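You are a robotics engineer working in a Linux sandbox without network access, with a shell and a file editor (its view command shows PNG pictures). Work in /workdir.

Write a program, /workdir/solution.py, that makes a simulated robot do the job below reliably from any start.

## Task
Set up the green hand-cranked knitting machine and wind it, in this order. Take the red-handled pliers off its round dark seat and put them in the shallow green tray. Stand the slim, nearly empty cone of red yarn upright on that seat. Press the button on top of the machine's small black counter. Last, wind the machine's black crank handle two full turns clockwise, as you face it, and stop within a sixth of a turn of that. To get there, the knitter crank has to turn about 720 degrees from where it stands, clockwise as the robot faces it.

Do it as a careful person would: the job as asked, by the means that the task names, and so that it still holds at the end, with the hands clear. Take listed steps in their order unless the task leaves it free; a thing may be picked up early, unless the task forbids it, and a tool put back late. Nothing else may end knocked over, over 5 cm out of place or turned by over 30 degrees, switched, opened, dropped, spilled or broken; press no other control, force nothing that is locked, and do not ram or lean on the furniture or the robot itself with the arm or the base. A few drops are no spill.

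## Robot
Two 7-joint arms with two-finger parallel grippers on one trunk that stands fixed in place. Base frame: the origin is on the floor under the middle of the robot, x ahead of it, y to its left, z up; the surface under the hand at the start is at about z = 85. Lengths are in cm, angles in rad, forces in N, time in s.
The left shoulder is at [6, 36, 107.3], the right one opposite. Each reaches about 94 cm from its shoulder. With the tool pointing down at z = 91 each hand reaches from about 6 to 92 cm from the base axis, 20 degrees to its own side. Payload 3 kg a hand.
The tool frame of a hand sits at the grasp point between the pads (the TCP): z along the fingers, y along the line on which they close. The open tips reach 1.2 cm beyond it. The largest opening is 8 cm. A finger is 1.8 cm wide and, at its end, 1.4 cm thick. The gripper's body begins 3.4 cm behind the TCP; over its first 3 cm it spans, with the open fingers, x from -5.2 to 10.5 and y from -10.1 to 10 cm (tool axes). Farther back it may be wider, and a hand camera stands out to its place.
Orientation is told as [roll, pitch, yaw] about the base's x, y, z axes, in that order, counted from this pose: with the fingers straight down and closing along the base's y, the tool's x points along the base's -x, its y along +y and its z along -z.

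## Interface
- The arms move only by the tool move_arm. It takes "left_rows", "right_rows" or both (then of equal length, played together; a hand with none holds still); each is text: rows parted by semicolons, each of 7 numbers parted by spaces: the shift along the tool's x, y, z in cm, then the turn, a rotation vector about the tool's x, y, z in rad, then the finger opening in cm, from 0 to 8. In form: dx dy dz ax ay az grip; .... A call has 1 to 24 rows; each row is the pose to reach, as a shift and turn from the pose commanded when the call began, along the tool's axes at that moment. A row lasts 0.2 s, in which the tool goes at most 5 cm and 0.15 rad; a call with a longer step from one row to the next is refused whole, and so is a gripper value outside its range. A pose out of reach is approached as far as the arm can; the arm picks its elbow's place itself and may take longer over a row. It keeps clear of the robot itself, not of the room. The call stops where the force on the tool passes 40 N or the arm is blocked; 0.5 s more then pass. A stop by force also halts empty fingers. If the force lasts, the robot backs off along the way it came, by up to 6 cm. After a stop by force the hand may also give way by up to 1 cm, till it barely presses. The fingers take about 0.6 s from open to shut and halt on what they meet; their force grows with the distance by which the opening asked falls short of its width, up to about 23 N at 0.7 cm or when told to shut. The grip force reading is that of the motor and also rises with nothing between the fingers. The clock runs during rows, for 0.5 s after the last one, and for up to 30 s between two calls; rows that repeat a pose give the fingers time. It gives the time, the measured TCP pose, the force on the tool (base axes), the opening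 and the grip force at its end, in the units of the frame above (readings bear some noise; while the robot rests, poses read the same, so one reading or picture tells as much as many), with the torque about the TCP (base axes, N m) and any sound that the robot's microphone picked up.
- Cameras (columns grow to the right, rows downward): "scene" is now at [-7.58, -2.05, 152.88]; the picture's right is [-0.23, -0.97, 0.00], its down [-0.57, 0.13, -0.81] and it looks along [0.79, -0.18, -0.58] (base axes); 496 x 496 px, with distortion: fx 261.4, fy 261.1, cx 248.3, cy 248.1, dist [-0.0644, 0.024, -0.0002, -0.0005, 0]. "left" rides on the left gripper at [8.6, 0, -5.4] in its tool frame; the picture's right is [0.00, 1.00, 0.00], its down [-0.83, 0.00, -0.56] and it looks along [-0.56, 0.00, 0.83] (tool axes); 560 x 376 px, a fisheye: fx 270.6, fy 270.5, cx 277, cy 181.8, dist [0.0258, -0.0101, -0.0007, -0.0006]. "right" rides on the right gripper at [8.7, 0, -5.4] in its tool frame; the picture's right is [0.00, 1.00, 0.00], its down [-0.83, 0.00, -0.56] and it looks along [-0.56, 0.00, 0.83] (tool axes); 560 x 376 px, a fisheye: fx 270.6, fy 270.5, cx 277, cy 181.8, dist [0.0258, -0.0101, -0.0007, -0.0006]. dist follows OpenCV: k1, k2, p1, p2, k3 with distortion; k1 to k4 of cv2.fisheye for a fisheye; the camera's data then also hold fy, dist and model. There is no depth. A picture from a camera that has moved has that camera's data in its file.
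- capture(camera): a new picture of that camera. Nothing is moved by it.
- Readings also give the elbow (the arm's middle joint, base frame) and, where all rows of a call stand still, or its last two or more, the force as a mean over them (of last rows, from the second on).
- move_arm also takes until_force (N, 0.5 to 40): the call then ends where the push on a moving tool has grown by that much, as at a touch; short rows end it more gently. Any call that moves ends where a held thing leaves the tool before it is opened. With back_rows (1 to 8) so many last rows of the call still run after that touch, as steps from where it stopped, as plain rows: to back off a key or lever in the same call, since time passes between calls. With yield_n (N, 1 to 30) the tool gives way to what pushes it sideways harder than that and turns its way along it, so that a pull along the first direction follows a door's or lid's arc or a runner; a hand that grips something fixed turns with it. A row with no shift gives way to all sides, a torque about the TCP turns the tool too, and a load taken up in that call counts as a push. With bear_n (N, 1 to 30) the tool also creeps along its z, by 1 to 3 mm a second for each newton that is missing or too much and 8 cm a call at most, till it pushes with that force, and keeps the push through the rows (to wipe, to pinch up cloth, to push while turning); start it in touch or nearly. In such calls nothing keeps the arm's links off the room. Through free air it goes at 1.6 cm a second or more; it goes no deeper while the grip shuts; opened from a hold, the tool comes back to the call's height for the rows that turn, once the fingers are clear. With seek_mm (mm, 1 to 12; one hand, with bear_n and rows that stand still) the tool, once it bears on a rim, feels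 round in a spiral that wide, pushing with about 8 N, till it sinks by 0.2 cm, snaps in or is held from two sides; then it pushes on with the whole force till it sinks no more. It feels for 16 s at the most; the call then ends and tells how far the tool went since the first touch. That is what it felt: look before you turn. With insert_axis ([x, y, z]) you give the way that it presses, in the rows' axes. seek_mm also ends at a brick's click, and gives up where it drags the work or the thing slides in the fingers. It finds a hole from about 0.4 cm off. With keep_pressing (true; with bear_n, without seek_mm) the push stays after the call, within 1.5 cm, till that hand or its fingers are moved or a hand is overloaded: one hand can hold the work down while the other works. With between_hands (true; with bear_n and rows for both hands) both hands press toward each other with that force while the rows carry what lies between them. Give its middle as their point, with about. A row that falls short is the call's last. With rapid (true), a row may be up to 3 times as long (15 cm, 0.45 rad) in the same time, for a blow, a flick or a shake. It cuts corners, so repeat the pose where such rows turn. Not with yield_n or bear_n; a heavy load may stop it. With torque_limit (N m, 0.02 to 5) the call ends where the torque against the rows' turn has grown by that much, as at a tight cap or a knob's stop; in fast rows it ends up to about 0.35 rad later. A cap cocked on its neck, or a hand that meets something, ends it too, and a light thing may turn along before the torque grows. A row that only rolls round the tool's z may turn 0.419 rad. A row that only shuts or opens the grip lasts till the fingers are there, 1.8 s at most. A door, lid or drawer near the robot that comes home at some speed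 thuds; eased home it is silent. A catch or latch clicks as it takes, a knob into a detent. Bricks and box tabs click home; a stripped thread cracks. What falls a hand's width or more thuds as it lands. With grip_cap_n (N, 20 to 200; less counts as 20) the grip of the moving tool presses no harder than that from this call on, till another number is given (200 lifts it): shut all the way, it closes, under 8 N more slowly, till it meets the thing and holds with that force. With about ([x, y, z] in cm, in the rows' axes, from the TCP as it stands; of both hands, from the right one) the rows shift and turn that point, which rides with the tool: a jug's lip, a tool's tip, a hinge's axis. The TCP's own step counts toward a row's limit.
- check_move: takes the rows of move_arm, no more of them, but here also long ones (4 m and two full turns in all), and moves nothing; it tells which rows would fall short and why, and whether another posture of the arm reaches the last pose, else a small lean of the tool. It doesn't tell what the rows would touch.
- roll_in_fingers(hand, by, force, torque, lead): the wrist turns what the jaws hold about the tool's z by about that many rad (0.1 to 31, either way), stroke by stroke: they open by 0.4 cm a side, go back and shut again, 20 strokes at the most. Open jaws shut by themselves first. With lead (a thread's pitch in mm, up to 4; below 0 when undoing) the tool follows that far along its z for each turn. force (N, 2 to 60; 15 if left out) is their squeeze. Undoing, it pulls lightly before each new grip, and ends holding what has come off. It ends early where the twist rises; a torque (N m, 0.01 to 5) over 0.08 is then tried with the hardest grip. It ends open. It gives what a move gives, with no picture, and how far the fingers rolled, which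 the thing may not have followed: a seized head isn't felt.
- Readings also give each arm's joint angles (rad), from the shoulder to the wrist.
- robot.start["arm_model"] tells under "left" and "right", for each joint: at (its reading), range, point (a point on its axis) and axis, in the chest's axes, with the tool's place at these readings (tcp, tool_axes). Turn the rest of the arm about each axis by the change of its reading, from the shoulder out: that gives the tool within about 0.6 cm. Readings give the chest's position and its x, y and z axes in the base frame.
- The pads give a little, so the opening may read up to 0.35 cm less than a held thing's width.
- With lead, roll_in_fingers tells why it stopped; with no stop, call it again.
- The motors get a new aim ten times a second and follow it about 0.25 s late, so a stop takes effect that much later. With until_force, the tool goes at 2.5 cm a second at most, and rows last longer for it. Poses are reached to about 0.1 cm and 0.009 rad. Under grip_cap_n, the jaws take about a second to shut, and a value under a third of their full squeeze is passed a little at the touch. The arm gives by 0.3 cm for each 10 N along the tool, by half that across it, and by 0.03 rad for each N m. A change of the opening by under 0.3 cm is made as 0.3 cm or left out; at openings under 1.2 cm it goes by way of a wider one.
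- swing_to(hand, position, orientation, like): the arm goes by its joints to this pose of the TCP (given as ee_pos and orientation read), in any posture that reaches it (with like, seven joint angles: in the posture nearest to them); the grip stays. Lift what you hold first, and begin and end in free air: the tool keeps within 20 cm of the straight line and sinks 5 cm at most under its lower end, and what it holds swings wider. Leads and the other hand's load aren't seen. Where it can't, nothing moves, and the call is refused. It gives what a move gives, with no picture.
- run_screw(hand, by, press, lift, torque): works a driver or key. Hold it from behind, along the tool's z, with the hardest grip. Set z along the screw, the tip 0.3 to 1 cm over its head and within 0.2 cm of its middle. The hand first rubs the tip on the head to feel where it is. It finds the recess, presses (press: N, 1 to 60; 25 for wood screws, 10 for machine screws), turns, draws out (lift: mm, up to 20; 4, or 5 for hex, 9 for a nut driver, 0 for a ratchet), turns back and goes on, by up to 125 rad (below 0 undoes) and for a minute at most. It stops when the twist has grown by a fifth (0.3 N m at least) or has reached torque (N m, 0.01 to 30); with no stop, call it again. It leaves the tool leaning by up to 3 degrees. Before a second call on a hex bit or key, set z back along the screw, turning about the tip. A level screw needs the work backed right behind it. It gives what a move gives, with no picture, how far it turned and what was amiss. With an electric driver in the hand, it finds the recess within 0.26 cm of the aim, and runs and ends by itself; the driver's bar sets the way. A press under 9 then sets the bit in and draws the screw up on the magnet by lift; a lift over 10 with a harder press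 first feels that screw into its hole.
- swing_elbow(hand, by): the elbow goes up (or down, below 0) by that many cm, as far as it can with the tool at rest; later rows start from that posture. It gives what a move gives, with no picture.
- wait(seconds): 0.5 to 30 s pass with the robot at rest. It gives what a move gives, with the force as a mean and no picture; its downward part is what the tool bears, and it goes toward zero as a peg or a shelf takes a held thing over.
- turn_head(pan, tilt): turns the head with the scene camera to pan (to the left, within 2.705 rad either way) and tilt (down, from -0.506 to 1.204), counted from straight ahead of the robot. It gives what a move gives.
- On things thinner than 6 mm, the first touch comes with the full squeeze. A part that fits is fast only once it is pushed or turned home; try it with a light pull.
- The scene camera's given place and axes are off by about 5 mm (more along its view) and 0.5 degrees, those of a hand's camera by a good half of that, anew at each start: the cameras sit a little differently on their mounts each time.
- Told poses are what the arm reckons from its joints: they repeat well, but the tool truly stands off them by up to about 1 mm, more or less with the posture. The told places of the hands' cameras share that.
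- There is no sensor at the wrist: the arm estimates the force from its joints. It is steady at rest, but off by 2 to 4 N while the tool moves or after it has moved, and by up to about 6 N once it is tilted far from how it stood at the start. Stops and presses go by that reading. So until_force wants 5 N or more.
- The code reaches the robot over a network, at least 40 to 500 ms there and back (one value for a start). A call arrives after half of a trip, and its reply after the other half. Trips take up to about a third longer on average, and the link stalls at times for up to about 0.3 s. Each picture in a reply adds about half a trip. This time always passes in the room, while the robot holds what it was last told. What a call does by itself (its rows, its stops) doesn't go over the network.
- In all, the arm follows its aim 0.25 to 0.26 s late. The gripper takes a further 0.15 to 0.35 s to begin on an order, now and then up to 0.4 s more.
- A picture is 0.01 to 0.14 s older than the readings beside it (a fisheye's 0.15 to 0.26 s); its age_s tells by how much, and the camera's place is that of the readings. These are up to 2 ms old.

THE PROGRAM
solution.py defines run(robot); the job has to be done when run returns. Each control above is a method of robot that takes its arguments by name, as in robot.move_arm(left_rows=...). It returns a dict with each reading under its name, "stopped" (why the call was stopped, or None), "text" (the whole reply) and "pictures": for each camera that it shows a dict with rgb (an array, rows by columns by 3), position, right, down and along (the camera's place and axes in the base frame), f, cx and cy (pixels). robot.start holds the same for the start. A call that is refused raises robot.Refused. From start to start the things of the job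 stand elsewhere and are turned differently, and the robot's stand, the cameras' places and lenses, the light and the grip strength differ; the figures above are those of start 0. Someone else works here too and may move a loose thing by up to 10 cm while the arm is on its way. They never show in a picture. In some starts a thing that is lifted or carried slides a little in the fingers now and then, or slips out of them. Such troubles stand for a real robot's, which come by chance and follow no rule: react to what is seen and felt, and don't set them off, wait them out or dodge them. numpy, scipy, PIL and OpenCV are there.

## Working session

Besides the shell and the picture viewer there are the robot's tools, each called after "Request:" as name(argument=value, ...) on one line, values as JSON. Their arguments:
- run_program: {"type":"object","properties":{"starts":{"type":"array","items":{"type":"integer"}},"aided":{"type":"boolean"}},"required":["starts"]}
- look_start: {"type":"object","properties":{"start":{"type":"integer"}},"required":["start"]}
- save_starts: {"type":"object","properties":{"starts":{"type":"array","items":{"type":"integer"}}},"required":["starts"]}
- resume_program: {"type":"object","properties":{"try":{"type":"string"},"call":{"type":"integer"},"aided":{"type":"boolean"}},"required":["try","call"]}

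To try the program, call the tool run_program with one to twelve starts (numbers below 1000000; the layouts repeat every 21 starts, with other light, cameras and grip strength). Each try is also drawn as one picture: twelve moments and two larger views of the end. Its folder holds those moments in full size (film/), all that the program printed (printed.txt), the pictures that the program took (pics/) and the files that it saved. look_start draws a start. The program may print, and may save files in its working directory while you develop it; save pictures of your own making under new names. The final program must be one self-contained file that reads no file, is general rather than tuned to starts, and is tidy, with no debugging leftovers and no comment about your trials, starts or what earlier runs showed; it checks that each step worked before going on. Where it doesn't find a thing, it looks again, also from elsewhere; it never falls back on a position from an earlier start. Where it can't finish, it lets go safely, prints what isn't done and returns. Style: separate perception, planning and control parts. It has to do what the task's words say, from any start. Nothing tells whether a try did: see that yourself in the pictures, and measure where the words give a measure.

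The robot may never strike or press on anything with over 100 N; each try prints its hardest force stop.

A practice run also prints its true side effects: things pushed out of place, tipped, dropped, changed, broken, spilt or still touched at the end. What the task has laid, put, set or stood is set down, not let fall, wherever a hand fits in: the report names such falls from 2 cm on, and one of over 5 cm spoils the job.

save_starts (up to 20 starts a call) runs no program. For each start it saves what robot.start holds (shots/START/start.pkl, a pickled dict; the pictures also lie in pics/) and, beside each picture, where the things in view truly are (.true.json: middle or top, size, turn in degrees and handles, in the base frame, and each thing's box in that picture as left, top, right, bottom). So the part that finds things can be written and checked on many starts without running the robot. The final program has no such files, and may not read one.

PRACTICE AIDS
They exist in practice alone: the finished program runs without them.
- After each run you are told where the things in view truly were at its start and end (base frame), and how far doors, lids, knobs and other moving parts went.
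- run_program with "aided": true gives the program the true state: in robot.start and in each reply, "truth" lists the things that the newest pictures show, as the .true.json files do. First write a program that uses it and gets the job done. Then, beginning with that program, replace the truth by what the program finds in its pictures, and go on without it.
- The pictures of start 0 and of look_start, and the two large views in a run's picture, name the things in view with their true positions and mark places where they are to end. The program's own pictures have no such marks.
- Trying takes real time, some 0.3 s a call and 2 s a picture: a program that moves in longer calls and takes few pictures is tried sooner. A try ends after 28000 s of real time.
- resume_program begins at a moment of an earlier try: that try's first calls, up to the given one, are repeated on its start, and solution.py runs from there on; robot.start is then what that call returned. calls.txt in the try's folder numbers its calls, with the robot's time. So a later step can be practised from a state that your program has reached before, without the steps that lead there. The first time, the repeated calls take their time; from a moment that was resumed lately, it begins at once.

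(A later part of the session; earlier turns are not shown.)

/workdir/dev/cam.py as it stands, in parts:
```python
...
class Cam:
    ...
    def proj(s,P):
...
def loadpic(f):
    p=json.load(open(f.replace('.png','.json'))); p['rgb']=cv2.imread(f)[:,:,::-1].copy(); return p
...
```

```bash
cd /workdir; cat > dev/kin.py <<'E'
import numpy as np
from scipy.spatial.transform import Rotation as Rot
R_DOWN=np.diag([-1.,1.,-1.])
def unit(v):
    v=np.asarray(v,float); return v/np.maximum(np.linalg.norm(v,axis=-1,keepdims=True),1e-12)
def rz(a):
    a=np.asarray(a,float);c,s=np.cos(a),np.sin(a);M=np.zeros(a.shape+(3,3));M[...,0,0]=M[...,1,1]=c;M[...,0,1]=-s;M[...,1,0]=s;M[...,2,2]=1;return M
def ry(a):
    a=np.asarray(a,float);c,s=np.cos(a),np.sin(a);M=np.zeros(a.shape+(3,3));M[...,0,0]=M[...,2,2]=c;M[...,0,2]=s;M[...,2,0]=-s;M[...,1,1]=1;return M
def rpy2R(r): return Rot.from_euler('xyz',r).as_matrix()@R_DOWN
def R2rpy(R): return Rot.from_matrix(R@R_DOWN.T).as_euler('xyz')
def frame(z,x):
    z=unit(z); x=unit(np.asarray(x,float)-z*np.dot(z,x)); return np.c_[x,np.cross(z,x),z]
LIM=np.array([[-2.86234, 2.86234], [-1.72788, 1.72788], [-2.86234, 2.86234], [0.10472, 3.03687], [-2.86234, 2.86234], [-0.57596, 3.12414], [-3.64774, 2.07694]])
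UP=np.array([8.25,0,31.6]);FO=np.array([-8.25,0,38.4]);HA=np.array([-8.8,0,20.7])
class Kin:
    def __init__(s,h):
        s.sg=-1 if h=='left' else 1; s.S=np.array([6,-36*s.sg,107.3])
    def fk(s,q):
        q=np.asarray(q,float);g=s.sg
        R3=rz(g*q[...,0])@ry(q[...,1])@rz(g*q[...,2]);E=s.S+R3@UP;R4=R3@ry(q[...,3]);W=E+R4@FO
        R6=R4@rz(g*q[...,4])@ry(q[...,5]);return W+R6@HA,R6@rz(g*q[...,6]),E,W
    def ik(s,P,R,q7=None,margin=0.05):
        if q7 is None: q7=np.arange(-3.6,2.06,0.04)
        g=s.sg;R6=R@rz(-g*q7);d=P-R6@HA-s.S;La,Lb=np.linalg.norm(UP),np.linalg.norm(FO)
        c=((d*d).sum(-1)-La*La-Lb*Lb)/(2*La*Lb);ok=np.abs(c)<1;q4=0.46701+np.arccos(np.clip(c,-1,1))
        d4=ry(-q4)@UP+FO;d6=np.einsum('nji,nj->ni',R6,d);r=np.hypot(d6[:,0],d6[:,2]);ok&=np.abs(d4[:,2])<r
        out=[]
        for b in(1,-1):
            q6=b*np.arccos(np.clip(d4[:,2]/r,-1,1))-np.arctan2(d6[:,0],d6[:,2]);d5=np.einsum('nij,nj->ni',ry(q6),d6)
            a5=np.arctan2(d4[:,1],d4[:,0])-np.arctan2(d5[:,1],d5[:,0]);R3=R6@ry(-q6)@rz(-a5)@ry(-q4)
            for e in(1,-1):
                q=np.c_[g*np.arctan2(e*R3[:,1,2],e*R3[:,0,2]),e*np.arccos(np.clip(R3[:,2,2],-1,1)),g*np.arctan2(e*R3[:,2,1],-e*R3[:,2,0]),q4,g*a5,q6,q7]
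                mid=LIM.mean(1);q=(q-mid+np.pi)%(2*np.pi)-np.pi+mid
                out.append(q[ok&((q>LIM[:,0]+margin)&(q<LIM[:,1]-margin)).all(1)])
        return np.vstack(out)
E
cat > dev/ctl.py <<'E'
import time
class Ctl:
    def __init__(s,robot):
        s.r=robot; s.st=robot.start; s.grip={h:min(8,max(0,robot.start[h+'_finger_gap'])) for h in('left','right')}; s.kin={h:Kin(h) for h in('left','right')}
    def pose(s,h): return np.array(s.st[h+'_ee_pos']),rpy2R(s.st[h+'_orientation'])
    def q(s,h): return np.array(s.st[h+'_joint angles'])
    def log(s,h,tag=''):
        t=s.st; print(tag,'t',t['time'],'p',t[h+'_ee_pos'],'o',t[h+'_orientation'],'F',t[h+'_wrist_force'],'T',t[h+'_torque'],'gap',t[h+'_finger_gap'],t[h+'_finger_force'],'q',t[h+'_joint angles'],'stop',t['stopped'],list(t.get('pictures',{})))
    def rows(s,h,poses,grip):
        p0,R0=s.pose(h)
        return ';'.join(' '.join('%.4f'%v for v in [*(R0.T@(p-p0)),*Rot.from_matrix(R0.T@R).as_rotvec(),grip]) for p,R in poses)
    def play(s,h,poses,grip=None,**kw):
        if grip is not None: s.grip[h]=grip
        for i in range(0,len(poses),24):
            s.st=s.r.move_arm(**{h+'_rows':s.rows(h,poses[i:i+24],s.grip[h])},**kw)
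            if s.st['stopped']: break
        return s.st
    def line(s,h,p,R=None,step=3,astep=0.12,grip=None,**kw):
        p0,R0=s.pose(h); R=R0 if R is None else R; p=np.array(p,float)
        w=Rot.from_matrix(R0.T@R).as_rotvec(); n=int(max(1,np.ceil(np.linalg.norm(p-p0)/step),np.ceil(np.linalg.norm(w)/astep)))
        return s.play(h,[(p0+(p-p0)*i/n,R0@Rot.from_rotvec(w*i/n).as_matrix()) for i in range(1,n+1)],grip,**kw)
    def setgrip(s,h,g,**kw): return s.play(h,[s.pose(h)],g,**kw)
    def swing(s,h,p,R,like=None):
        kw={} if like is None else dict(like=[float(x) for x in like])
        s.st=s.r.swing_to(hand=h,position=[float(x) for x in p],orientation=[float(x) for x in R2rpy(R)],**kw); return s.st
    def cap(s,c):
        t=s.r.capture(camera=c); return t
def truth(st):
    return {t['name']+('_top' if 'top' in t else ''):t for t in st['truth']}
E
cat > dev/e1.py <<'E'
def run(robot):
    C=Ctl(robot); print(robot.start.keys()); 
    t0=time.time()
    C.line('right',[45,-25,125]); C.log('right'); print(C.st['text']); print(C.st.keys(), time.time()-t0)
    t=C.cap('right'); print(t['text'],t.keys())
    C.line('left',[45,12,120]); C.log('left')
    # right camera looks at left hand from the side
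    R=frame([0,0.82,0.57],[0,0,-1]); R=frame([0,1,0],[0,0,1])
    R=frame([0,0.83,0.56],[0,0,1]); p=np.array([45,-14,122])
    qs=C.kin['right'].ik(p,R); print(len(qs))
    R=frame([0,0.83,-0.56],[0,0,-1]); p=np.array([45,-16,128]); qs=C.kin['right'].ik(p,R); print(len(qs))
    q=qs[np.argmin(np.abs(qs-C.q('right')).max(1))]; print(q)
    t0=time.time(); C.swing('right',p,R,q); C.log('right'); print(C.st['text'],time.time()-t0)
    C.cap('right'); C.cap('scene')
    C.line('left',[45,12,120],rz(-np.pi/2)@R_DOWN); C.log('left'); C.cap('right'); C.cap('scene')
    C.setgrip('left',0); C.log('left'); C.cap('right');C.cap('left')
    C.line('left',[45,12,120],R_DOWN); C.log('left'); C.cap('right')
    print(robot.check_move(left_rows='-50 0 30 0 0 0 0')['text'])
    print(robot.check_move(left_rows='-5 0 3 0 0 0 0'))
E
cat dev/kin.py dev/ctl.py dev/e1.py > solution.py; python3 -c "
import sys; sys.path.insert(0,'dev')
from kin import *
K=Kin('left'); q=np.array([0.241, 0.161, 0.089, 1.443, -0.014, 1.538, 0.328]); p,R,_,_=K.fk(q); print(p); qs=K.ik(p,R); print(len(qs),np.abs(K.fk(qs)[0]-p).max(),np.abs(K.fk(qs)[1]-R).max())"
```

```text
[ 63.5601455   16.90309631 123.4701684 ]
75 0.00020874245439017614 1.044520372972535e-15
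```

Request:
run_program(starts=[0], aided=true)

```text
start 0: the program ran to its end; ended at 20 s after 16 calls; force stops 0; side effects: none; picture: runs/003_start0/film.png
truly, at the start (base frame, cm): pliers middle [85.5, 1.6, 87.9], turned 19.0 degrees; passed sample tray top [56.7, 8.8, 85.4], turned 82.0 degrees; nearly empty cone middle [49.8, -40.9, 93.7], turned 80.0 degrees; knitter supply seat top [86.0, 0.0, 87.1], turned -90.0 degrees; knitter zero button middle [74.0, -13.5, 91.6], slid to -0.0 (shut 0.0, open 0.4); knitter crank middle [67.8, -27.0, 99.0], turned to 0.0 degrees (shut 0.0, open 360.0); passed sample tray middle [56.7, 8.8, 86.7], turned 82.0 degrees; wax ring middle [44.0, -29.5, 85.8], turned 90.0 degrees; hand winder platter middle [73.0, 50.5, 98.7], turned to 0.0 degrees (shut 0.0, open 360.0); knitter cam ring middle [87.0, -27.2, 110.3], turned to 0.0 degrees (shut 0.0, open 360.0)
truly, at the end (base frame, cm): pliers middle [85.5, 1.6, 87.9], turned 19.0 degrees; passed sample tray top [56.7, 8.8, 85.4], turned 82.0 degrees; nearly empty cone middle [49.8, -40.9, 93.7], turned 80.0 degrees; knitter supply seat top [86.0, 0.0, 87.1], turned -90.0 degrees; knitter zero button middle [74.0, -13.5, 91.6], slid to -0.0 (shut 0.0, open 0.4); knitter crank middle [67.8, -27.0, 99.0], turned to 0.0 degrees (shut 0.0, open 360.0); passed sample tray middle [56.7, 8.8, 86.7], turned 82.0 degrees; wax ring middle [44.0, -29.5, 85.8], turned 90.0 degrees
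truly, parts that move: knitter zero button slides from 0 (shut) to 4 (open) mm: -0 at the start, -0 to -0 on the way, -0 at the end; knitter crank turns from 0 (shut) to 360 (open) degrees: 0 at the start, 0 to 0 on the way, 0 at the end; hand winder platter turns from 0 (shut) to 360 (open) degrees: 0 at the start, 0 to 0 on the way, 0 at the end; knitter cam ring turns from 0 (shut) to 360 (open) degrees: 0 at the start, 0 to 0 on the way, 0 at the end
 0.1
left_joint angles: [0.33, -0.332, 0.19, 2.086, 0.063, 1.382, 0.497]
left_elbow: [2.99, 35.41, 139.81]
right_ee_pos: [44.98, -15.94, 127.97]
right_orientation: [-0.002, -0.977, 1.574]
right_wrist_force: [-3.1, -2.3, 1.2]
right_torque: [-0.01, -0.32, -0.42]
right_finger_gap: 8.0
right_finger_force: 0.1
right_joint angles: [1.312, -0.934, -0.813, 2.356, 0.206, 0.934, -1.1]
right_elbow: [6.21, -58.83, 130.62]
chest position: [-0.01, 0.01, 107.32]
chest axes: [[1.0, 0.0001, 0.0001], [-0.0001, 1.0, 0.0], [-0.0001, 0.0, 1.0]]
head pan, tilt: [-0.229, 0.621] 4.207647323608398
 t 11.5 p [45.02, 12.02, 120.02] o [-0.002, 0.0, -1.571] F [2.0, -1.0, 0.9] T [0.07, 0.07, -0.07] gap 8.0 0.1 q [0.525, -0.323, 0.021, 2.084, 0.007, 1.384, -1.026] stop None []
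 t 14.2 p [45.02, 12.0, 120.02] o [-0.002, 0.0, -1.567] F [1.8, -0.9, 0.8] T [0.07, 0.05, -0.07] gap 0.0 17.5 q [0.525, -0.323, 0.023, 2.084, 0.009, 1.384, -1.023] stop None []
 t 18.6 p [44.98, 12.06, 120.0] o [0.0, -0.002, 0.0] F [1.8, -0.2, 0.5] T [0.05, 0.1, -0.09] gap 0.0 17.8 q [0.311, -0.335, 0.204, 2.089, 0.068, 1.381, 0.49] stop None []
left hand would fall short: row 1 (row 1: the arm is stretched; short by 14.9 cm and 0.0 rad; no clear posture reaches the last pose from here)
{'stopped': None, 'text': 'every row is in reach', 'every row is in reach': '', 'truth': [{'name': 'pliers', 'centre': [85.5, 1.6, 87.9], 'size': [17.3, 4.0, 1.6], 'yaw': 19.0, 'tilt': 1, 'foot_top_z': [86.9, 88.8], 'handles': [[81.5, 1.0, 87.8]]}, {'name': 'passed sample tray', 'top': [56.7, 8.8, 85.4], 'size': [18.4, 12.4], 'yaw': 82.0}, {'name': 'nearly empty cone', 'centre': [49.8, -40.9, 93.7], 'size': [7.6, 7.6, 17.4], 'yaw': 80.0, 'tilt': 0, 'foot_top_z': [85.0, 102.4]}, {'name': 'knitter supply seat', 'top': [86.0, 0.0, 87.1], 'size': [15.8, 15.8], 'yaw': -90.0}, {'name': 'knitter zero button', 'centre': [74.0, -13.5, 91.6], 'handles': [[74.0, -13.5, 92.1]], 'moves': 'slides', 'axis': [0.0, 0.0, -1.0], 'now': -0.0, 'shut_open': [0.0, 0.4]}, {'name': 'knitter crank', 'centre': [67.8, -27.0, 99.0], 'handles': [[65.3, -27.0, 96.5]], 'moves': 'turns', 'axis': [1.0, 0.0, 0.0], 'pivot': [71.8, -27.0, 103.5], 'now': 0.0, 'shut_open': [0.0, 360.0]}, {'name': 'passed sample tray', 'centre': [56.7, 8.8, 86.7], 'size': [21.6, 15.6, 3.5], 'yaw': 82.0, 'tilt': 0, 'foot_top_z': [85.0, 88.5]}, {'name': 'wax ring', 'centre': [44.0, -29.5, 85.8], 'size': [3.9, 3.9, 1.6], 'yaw': 90.0, 'tilt': 0, 'foot_top_z': [85.0, 86.6]}], 'pictures': {}}
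```

```bash
cd /workdir; ls -R runs/003_start0 | head -60; cut -c1-400 runs/003_start0/printed.txt | head -40; cat runs/003_start0/calls.txt | cut -c1-200
```

```text
runs/003_start0:
calls.txt
film
film.png
pics
printed.txt
solution.py

runs/003_start0/film:
00_0s.png
01_0s.png
02_7s.png
03_7s.png
04_8s.png
05_8s.png
06_12s.png
07_12s.png
08_19s.png
09_19s.png
10_20s.png
11_20s.png

runs/003_start0/pics:
000_left.json
000_left.png
000_right.json
000_right.png
000_scene.json
000_scene.png
002_right.json
002_right.png
006_right.json
006_right.png
007_scene.json
007_scene.png
009_right.json
009_right.png
010_scene.json
010_scene.png
012_right.json
012_right.png
013_left.json
013_left.png
016_right.json
016_right.png
dict_keys(['stopped', 'text', 'time', 'left_ee_pos', 'left_orientation', 'left_wrist_force', 'left_torque', 'left_finger_gap', 'left_finger_force', 'left_joint angles', 'left_elbow', 'right_ee_pos', 'right_orientation', 'right_wrist_force', 'right_torque', 'right_finger_gap', 'right_finger_force', 'right_joint angles', 'right_elbow', 'chest position', 'chest axes', 'head pan, tilt', 'truth', 'pict
 t 1.3 p [44.94, -24.96, 124.98] o [-0.005, -0.002, 0.002] F [-0.4, -1.1, 0.1] T [0.03, -0.09, -0.14] gap 8.0 0.1 q [0.035, -0.483, 0.185, 2.089, 0.08, 1.527, 0.194] stop None []
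time: 1.3
left_ee_pos: [63.56, 16.96, 123.46]
left_orientation: [0.0, 0.0, 0.0]
left_wrist_force: [1.5, -1.5, 0.7]
left_torque: [0.15, 0.12, -0.02]
left_finger_gap: 8.0
left_finger_force: 0.1
left_joint angles: [0.241, 0.161, 0.089, 1.443, -0.014, 1.538, 0.328]
left_elbow: [18.6, 32.19, 137.18]
right_ee_pos: [44.94, -24.96, 124.98]
right_orientation: [-0.005, -0.002, 0.002]
right_wrist_force: [-0.4, -1.1, 0.1]
right_torque: [0.03, -0.09, -0.14]
right_finger_gap: 8.0
right_finger_force: 0.1
right_joint angles: [0.035, -0.483, 0.185, 2.089, 0.08, 1.527, 0.194]
right_elbow: [-1.6, -34.78, 139.0]
right joints allow a turn about the tool's z of: [2.967, -5.061]
chest position: [-0.0, 0.0, 107.32]
chest axes: [[1.0, 0.0, 0.0], [0.0, 1.0, 0.0001], [0.0, -0.0001, 1.0]]
head pan, tilt: [-0.229, 0.621]
dict_keys(['stopped', 'text', 'time', 'left_ee_pos', 'left_orientation', 'left_wrist_force', 'left_torque', 'left_finger_gap', 'left_finger_force', 'left_joint angles', 'left_elbow', 'right_ee_pos', 'right_orientation', 'right_wrist_force', 'right_torque', 'right_finger_gap', 'right_finger_force', 'right_joint angles', 'right_elbow', "right joints allow a turn about the tool's z of", 'chest positi
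taken dict_keys(['stopped', 'text', 'taken', 'truth', 'pictures'])
 t 3.9 p [45.03, 11.99, 119.98] o [0.0, -0.001, 0.0] F [2.5, -0.3, -1.0] T [0.14, 0.33, -0.1] gap 8.0 0.1 q [0.33, -0.333, 0.19, 2.089, 0.061, 1.381, 0.499] stop None []
54
105
[ 1.32873108 -0.94891905 -0.8215105   2.35550883  0.1826229   0.93181494
 -1.08      ]
 t 7.1 p [44.98, -15.94, 127.97] o [-0.002, -0.977, 1.574] F [-3.1, -2.3, 1.2] T [-0.01, -0.32, -0.42] gap 8.0 0.1 q [1.312, -0.934, -0.813, 2.356, 0.206, 0.934, -1.1] stop None []
time: 7.1
left_ee_pos: [45.0, 11.96, 120.0]
left_orientation: [0.0, 0.0, 0.0]
left_wrist_force: [1.4, 0.3, 1.1]
left_torque: [0.15, 0.28, -0.07]
left_finger_gap: 8.0
left_finger_force: 0.1
left_joint angles: [0.33, -0.332, 0.19, 2.086, 0.063, 1.382, 0.497]
left_elbow: [2.99, 35.41, 139.81]
1 1.3 s move_arm
2 1.6 s capture
3 3.9 s move_arm
4 7.1 s swing_to
5 7.4 s capture
6 7.8 s capture
7 11.5 s move_arm
8 11.8 s capture
9 12.3 s capture
10 14.2 s move_arm
11 14.5 s capture
12 14.9 s capture
13 18.6 s move_arm
14 18.9 s capture
15 19.4 s check_move
16 19.6 s check_move
```

```bash
cd /workdir; cat > dev/tile.py <<'E'
import sys,cv2,numpy as np
o,cols,sc=sys.argv[1],int(sys.argv[2]),float(sys.argv[3]); ims=[]
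for f in sys.argv[4:]:
    im=cv2.resize(cv2.imread(f),None,fx=sc,fy=sc,interpolation=cv2.INTER_CUBIC if sc>1 else cv2.INTER_AREA); cv2.putText(im,f.split('/')[-1][:-4],(4,14),0,0.5,(0,255,255),1); ims.append(im)
H=max(i.shape[0] for i in ims);W=max(i.shape[1] for i in ims)
ims=[np.pad(i,((0,H-i.shape[0]),(0,W-i.shape[1]),(0,0))) for i in ims]
while len(ims)%cols: ims.append(ims[0]*0)
cv2.imwrite(o,np.vstack([np.hstack(ims[i:i+cols]) for i in range(0,len(ims),cols)]))
E
P=runs/003_start0/pics; python3 dev/tile.py dev/c1.png 2 1.4 $P/006_right.png $P/009_right.png $P/016_right.png $P/013_left.png
```

```text
(no output)
```

View /workdir/dev/c1.png

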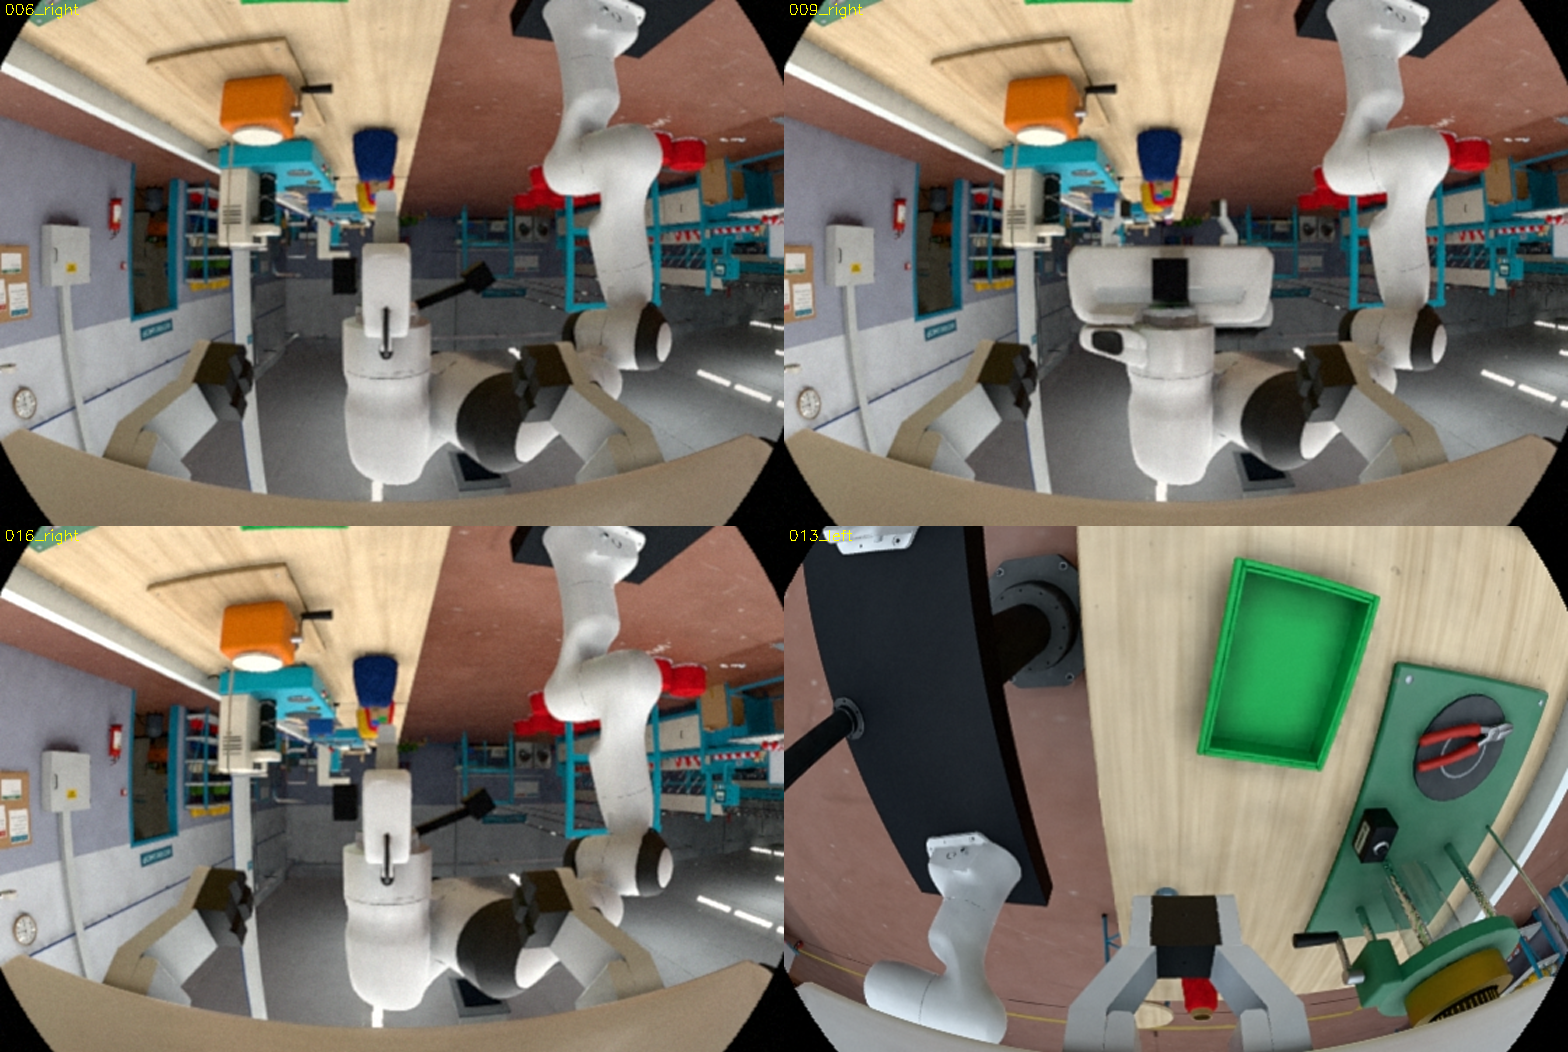

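View /workdir/runs/003_start0/film.png

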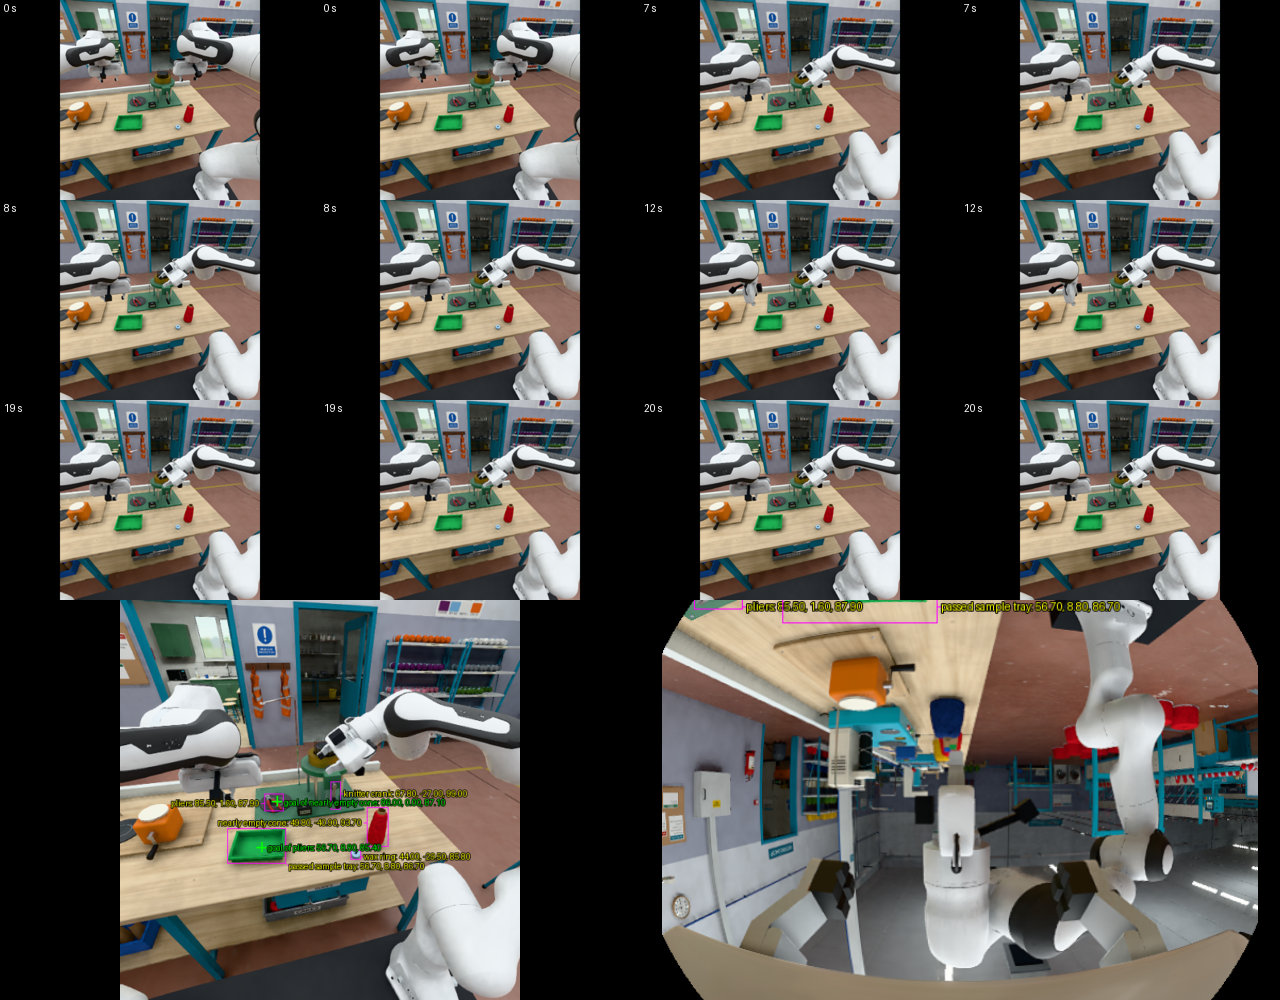

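```bash
cd /workdir; cat > dev/g2.py <<'E'
import sys; sys.path.insert(0,'dev')
from cam import *
ims=[]
for f,y in [('006',12),('009',12-4)]:
    c=Cam(loadpic(f'runs/003_start0/pics/{f}_right.png')); s=20
    X,Z=np.meshgrid(np.arange(60,22,-1/s),np.arange(155,115,-1/s)); uv=c.proj(np.stack([X,X*0+y,Z],-1)).astype(np.float32)
    im=cv2.remap(c.rgb,uv[...,0],uv[...,1],cv2.INTER_CUBIC)[:,:,::-1].copy()
    for k in range(0,800,100): cv2.line(im,(k,0),(k,800),(0,255,255),1); cv2.line(im,(0,k),(800,k),(0,255,255),1)
    ims.append(im); print(c.p)
cv2.imwrite('dev/c1.png',np.hstack(ims))
E
python3 dev/g2.py
```

```text
[ 44.96 -25.18 123.96]
[ 44.96 -25.17 123.97]
```

View /workdir/dev/c1.png

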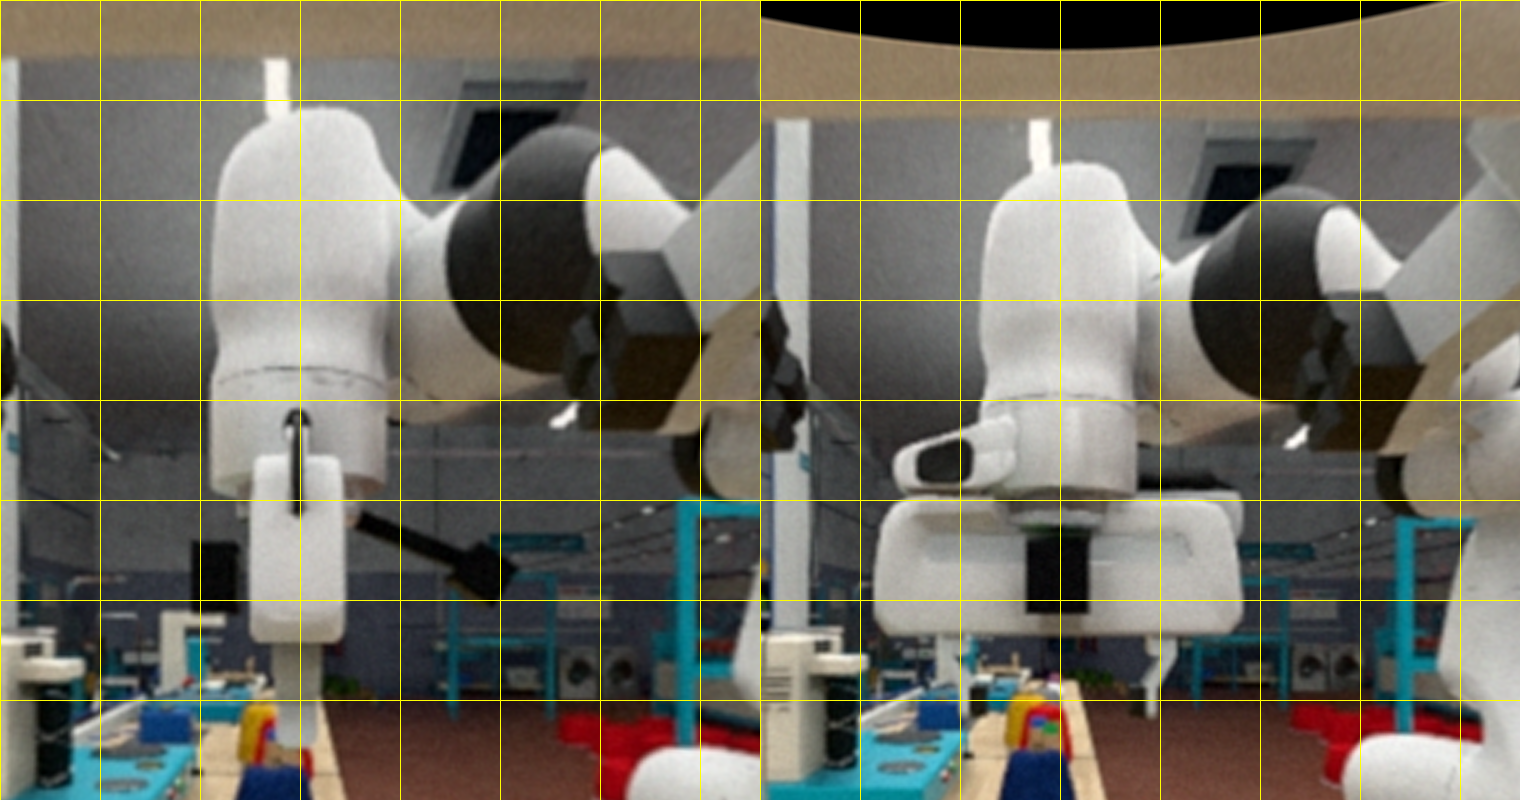

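```bash
cd /workdir; cat > dev/e2.py <<'E'
def tilt(th,yaw,flip):
    z=np.array([np.sin(th)*np.cos(yaw),np.sin(th)*np.sin(yaw),-np.cos(th)]); x=np.array([np.cos(th)*np.cos(yaw),np.cos(th)*np.sin(yaw),np.sin(th)])
    return frame(z,x if flip else -x)
def run(robot):
    C=Ctl(robot); T=truth(robot.start); h='right'
    piv=np.array(T['knitter crank']['pivot']); H=np.array(T['knitter crank']['handles'][0])
    R=tilt(np.radians(60),0,True); p=H-R[:,2]*14
    qs=C.kin[h].ik(p,R,margin=0.2); print(len(qs))
    C.line(h,[45,-10,122])
    q=qs[np.argmin(np.abs(qs-C.q(h))[:,:6].sum(1))]; print(q)
    C.swing(h,p+[0,0,10],R,q); C.log(h); C.cap(h)
    C.line(h,p); C.log(h);C.cap(h)
    H=H+[-1,0,0]
    C.line(h,H,step=2,grip=6); C.log(h);C.cap(h);C.cap('scene')
    C.setgrip(h,0); C.log(h)
    for k in range(12):
        poses=[(np.array([H[0],piv[1]+7*np.sin(a),piv[2]-7*np.cos(a)]),R) for a in np.radians(np.linspace(k*45,k*45+45,7)[1:])]
        C.play(h,poses); C.log(h,str(k*45+45)); print('    ',truth(C.st).get('knitter crank',{}).get('now'), [l for l in C.st['text'].split('\n') if 'sound' in l or 'heard' in l])
        if k in(1,3,5,9): t=C.cap(h); print(truth(t).get('knitter crank'))
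        if C.st['stopped']: break
    C.play(h,[(np.array([H[0],piv[1]+7*np.sin(a),piv[2]-7*np.cos(a)]),R) for a in np.radians(np.linspace(180,270,13)[1:])])
    C.setgrip(h,8); C.line(h,C.pose(h)[0]-[8,0,0]); C.st=robot.wait(seconds=2); t=C.cap(h); print(truth(t).get('knitter crank')); C.cap('scene')
E
cat dev/kin.py dev/ctl.py dev/e2.py > solution.py
```

```text
(no output)
```

Request:
run_program(starts=[11], aided=true)

```text
start 11: the program ran to its end; ended at 44 s after 31 calls; force stops 2, the hardest at 49 N; side effects: none; picture: runs/004_start11/film.png
truly, at the start (base frame, cm): pliers middle [86.8, 25.1, 87.9], turned 90.0 degrees; passed sample tray top [43.5, 45.3, 85.4], turned 1.0 degrees; nearly empty cone middle [60.4, 31.7, 93.7], turned 175.0 degrees; knitter supply seat top [86.0, 25.0, 87.1], turned -90.0 degrees; knitter zero button middle [74.0, 11.5, 91.6], slid to -0.0 (shut 0.0, open 0.4); knitter crank middle [67.8, -2.0, 99.0], turned to 0.0 degrees (shut 0.0, open 360.0); knitter cam ring middle [87.0, -2.2, 110.3], turned to 0.0 degrees (shut 0.0, open 360.0); passed sample tray middle [43.5, 45.3, 86.7], turned 1.0 degrees; wax ring middle [40.5, 8.0, 85.8], turned 90.0 degrees
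truly, at the end (base frame, cm): pliers middle [86.8, 25.1, 87.9], turned 90.0 degrees; passed sample tray top [43.5, 45.3, 85.4], turned 1.0 degrees; nearly empty cone middle [60.4, 31.7, 93.7], turned 175.0 degrees; knitter supply seat top [86.0, 25.0, 87.1], turned -90.0 degrees; knitter zero button middle [74.0, 11.5, 91.6], slid to -0.0 (shut 0.0, open 0.4); knitter crank middle [67.8, -0.6, 107.8], turned to 521.5 degrees (shut 0.0, open 360.0); knitter cam ring middle [87.0, -2.2, 110.3], turned to 0.0 degrees (shut 0.0, open 360.0); wax ring middle [40.5, 8.0, 85.8], turned 90.0 degrees; passed sample tray middle [43.5, 45.3, 86.7], turned 1.0 degrees; guides drawer middle [54.2, 10.0, 70.7], slid to 0.0 (shut 0.0, open 36.0)
truly, parts that move: knitter zero button slides from 0 (shut) to 4 (open) mm: -0 at the start, -0 to -0 on the way, -0 at the end; knitter crank turns from 0 (shut) to 360 (open) degrees: 0 at the start, -0.4 to 525.5 on the way, 521.5 at the end; knitter cam ring turns from 0 (shut) to 360 (open) degrees: 0 at the start, 0 to 0 on the way, 0 at the end; guides drawer slides from 0 (shut) to 360 (open) mm: 0 at the start, 0 to 0 on the way, 0 at the end
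.8, -2.1, 108.0], 'handles': [[65.3, -2.2, 110.5]], 'moves': 'turns', 'axis': [1.0, 0.0, 0.0], 'pivot': [71.8, -2.0, 103.5], 'now': 181.8, 'shut_open': [0.0, 360.0]}
225 t 22.2 p [64.14, -6.92, 108.24] o [0.017, 1.045, -3.124] F [-0.2, 5.5, -1.4] T [0.4, 0.14, 0.19] gap 2.34 22.5 q [1.18, 0.129, -0.745, 2.112, -1.682, 0.333, -1.152] stop None []
     225.0 []
270 t 24.1 p [64.31, -8.96, 103.59] o [0.005, 1.047, -3.14] F [-2.7, 4.1, 0.7] T [0.39, -0.02, 0.37] gap 2.28 22.3 q [1.189, 0.216, -0.798, 2.115, -1.908, 0.279, -0.878] stop None []
     267.6 []
{'name': 'knitter crank', 'centre': [67.8, -6.5, 103.7], 'handles': [[65.3, -9.0, 103.8]], 'moves': 'turns', 'axis': [1.0, 0.0, 0.0], 'pivot': [71.8, -2.0, 103.5], 'now': 267.8, 'shut_open': [0.0, 360.0]}
315 t 26.4 p [64.35, -7.55, 98.43] o [-0.018, 1.047, 3.119] F [-5.7, -5.1, 0.5] T [0.47, 0.06, -0.03] gap 2.28 23.4 q [1.143, 0.346, -0.723, 2.073, -2.03, 0.291, -0.649] stop None []
     307.3 []
360 t 28.2 p [64.48, -2.04, 96.21] o [0.014, 1.047, -3.128] F [1.5, -5.3, -6.4] T [0.51, -0.06, 0.37] gap 2.24 23.0 q [1.159, 0.459, -0.665, 1.984, -1.881, 0.318, -0.719] stop None []
     359.5 []
405 t 30.2 p [64.44, 2.92, 98.6] o [0.003, 1.047, -3.14] F [3.7, -3.9, -4.8] T [0.55, -0.08, 0.17] gap 2.34 22.9 q [1.199, 0.475, -0.651, 1.918, -1.63, 0.342, -0.934] stop None []
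     404.5 []
450 t 32.1 p [64.34, 4.99, 103.47] o [0.016, 1.047, -3.135] F [4.5, -3.9, -3.2] T [0.3, 0.11, -0.01] gap 2.28 23.0 q [1.196, 0.403, -0.611, 1.897, -1.456, 0.401, -1.152] stop None []
     443.3 []
{'name': 'knitter crank', 'centre': [67.8, 2.5, 103.0], 'handles': [[65.3, 5.0, 102.7]], 'moves': 'turns', 'axis': [1.0, 0.0, 0.0], 'pivot': [71.8, -2.0, 103.5], 'now': 443.3, 'shut_open': [0.0, 360.0]}
495 t 34.3 p [64.21, 3.79, 108.87] o [-0.038, 1.061, 3.123] F [14.7, 15.3, 4.2] T [0.58, 0.02, 0.07] gap 2.18 22.7 q [1.187, 0.284, -0.613, 1.93, -1.442, 0.4, -1.241] stop None []
     483.9 []
540 t 35.9 p [64.0, 1.5, 111.86] o [-0.068, 1.061, 3.096] F [1.3, 3.8, 9.0] T [0.34, -0.02, 0.32] gap 0.0 18.1 q [1.169, 0.192, -0.611, 1.972, -1.436, 0.403, -1.299] stop stopped in row 5 (right hand): the force on the tool passed its limit at 45 N (the readings are from after the stop); the commanded pose is now the measured one []
     507.3 []
{'name': 'knitter crank', 'centre': [67.8, -0.6, 107.8], 'handles': [[65.3, 0.2, 110.1]], 'moves': 'turns', 'axis': [1.0, 0.0, 0.0], 'pivot': [71.8, -2.0, 103.5], 'now': 521.5, 'shut_open': [0.0, 360.0]}
```

```bash
cd /workdir; cut -c1-260 runs/004_start11/printed.txt | head -24; P=runs/004_start11/pics; ls $P | grep png; python3 dev/tile.py dev/c1.png 3 1 $(ls $P/*.png | tail -n +4)
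```

```text
206
[ 1.5132216  -0.00322445 -0.81206484  2.33967809 -1.74736373  0.60490824
 -0.96      ]
 t 5.2 p [53.15, -1.97, 113.49] o [0.003, 1.045, -3.138] F [0.5, -0.2, -1.2] T [0.22, 0.03, 0.27] gap 7.99 0.1 q [1.464, -0.22, -0.71, 2.306, -1.553, 0.728, -1.295] stop None []
 t 7.0 p [53.18, -2.0, 103.47] o [0.002, 1.047, -3.142] F [1.2, 0.8, -2.0] T [0.25, 0.04, 0.21] gap 7.99 0.1 q [1.419, -0.002, -0.717, 2.339, -1.745, 0.606, -0.96] stop None []
 t 9.5 p [64.36, -2.01, 96.56] o [0.002, 1.045, -3.14] F [-0.1, -0.8, -1.0] T [0.2, 0.04, 0.2] gap 6.01 0.1 q [1.229, 0.475, -0.747, 1.984, -1.857, 0.281, -0.71] stop None []
 t 11.8 p [64.34, -2.03, 96.52] o [0.002, 1.045, -3.142] F [0.6, -0.8, -1.7] T [0.2, -0.11, 0.28] gap 2.28 23.2 q [1.229, 0.475, -0.747, 1.984, -1.861, 0.283, -0.707] stop None []
45 t 13.7 p [64.39, 2.74, 98.38] o [-0.014, 1.044, 3.126] F [2.3, -4.2, -6.1] T [0.53, -0.03, 0.05] gap 2.34 22.8 q [1.237, 0.49, -0.7, 1.92, -1.625, 0.318, -0.913] stop None []
     42.6 []
90 t 15.6 p [64.36, 5.02, 103.52] o [0.012, 1.053, -3.126] F [1.7, -3.6, -3.8] T [0.25, 0.0, 0.15] gap 2.28 23.1 q [1.258, 0.422, -0.688, 1.899, -1.449, 0.365, -1.141] stop None []
     86.6 []
{'name': 'knitter crank', 'centre': [67.8, 2.5, 103.2], 'handles': [[65.3, 5.0, 103.1]], 'moves': 'turns', 'axis': [1.0, 0.0, 0.0], 'pivot': [71.8, -2.0, 103.5], 'now': 86.6, 'shut_open': [0.0, 360.0]}
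135 t 17.9 p [64.29, 3.69, 108.76] o [-0.031, 1.051, 3.12] F [10.3, 12.0, 0.4] T [0.57, -0.18, 0.1] gap 2.21 23.2 q [1.246, 0.298, -0.679, 1.93, -1.391, 0.387, -1.271] stop None []
     125.6 []
180 t 20.0 p [64.08, -2.19, 110.78] o [0.002, 1.042, 3.142] F [2.5, 5.8, 4.2] T [0.53, 0.06, 0.16] gap 2.31 22.9 q [1.222, 0.155, -0.71, 2.04, -1.471, 0.387, -1.307] stop None []
     181.7 []
{'name': 'knitter crank', 'centre': [67.8, -2.1, 108.0], 'handles': [[65.3, -2.2, 110.5]], 'moves': 'turns', 'axis': [1.0, 0.0, 0.0], 'pivot': [71.8, -2.0, 103.5], 'now': 181.8, 'shut_open': [0.0, 360.0]}
225 t 22.2 p [64.14, -6.92, 108.24] o [0.017, 1.045, -3.124] F [-0.2, 5.5, -1.4] T [0.4, 0.14, 0.19] gap 2.34 22.5 q [1.18, 0.129, -0.745, 2.112, -1.682, 0.333, -1.152] stop None []
     225.0 []
270 t 24.1 p [64.31, -8.96, 103.59] o [0.005, 1.047, -3.14] F [-2.7, 4.1, 0.7] T [0.39, -0.02, 0.37] gap 2.28 22.3 q [1.189, 0.216, -0.798, 2.115, -1.908, 0.279, -0.878] stop None []
     267.6 []
{'name': 'knitter crank', 'centre': [67.8, -6.5, 103.7], 'handles': [[65.3, -9.0, 103.8]], 'moves': 'turns', 'axis': [1.0, 0.0, 0.0], 'pivot': [71.8, -2.0, 103.5], 'now': 267.8, 'shut_open': [0.0, 360.0]}
315 t 26.4 p [64.35, -7.55, 98.43] o [-0.018, 1.047, 3.119] F [-5.7, -5.1, 0.5] T [0.47, 0.06, -0.03] gap 2.28 23.4 q [1.143, 0.346, -0.723, 2.073, -2.03, 0.291, -0.649] stop None []
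     307.3 []
000_left.png
000_right.png
000_scene.png
004_right.png
006_right.png
008_right.png
009_scene.png
014_right.png
017_right.png
021_right.png
027_right.png
036_right.png
037_scene.png
```

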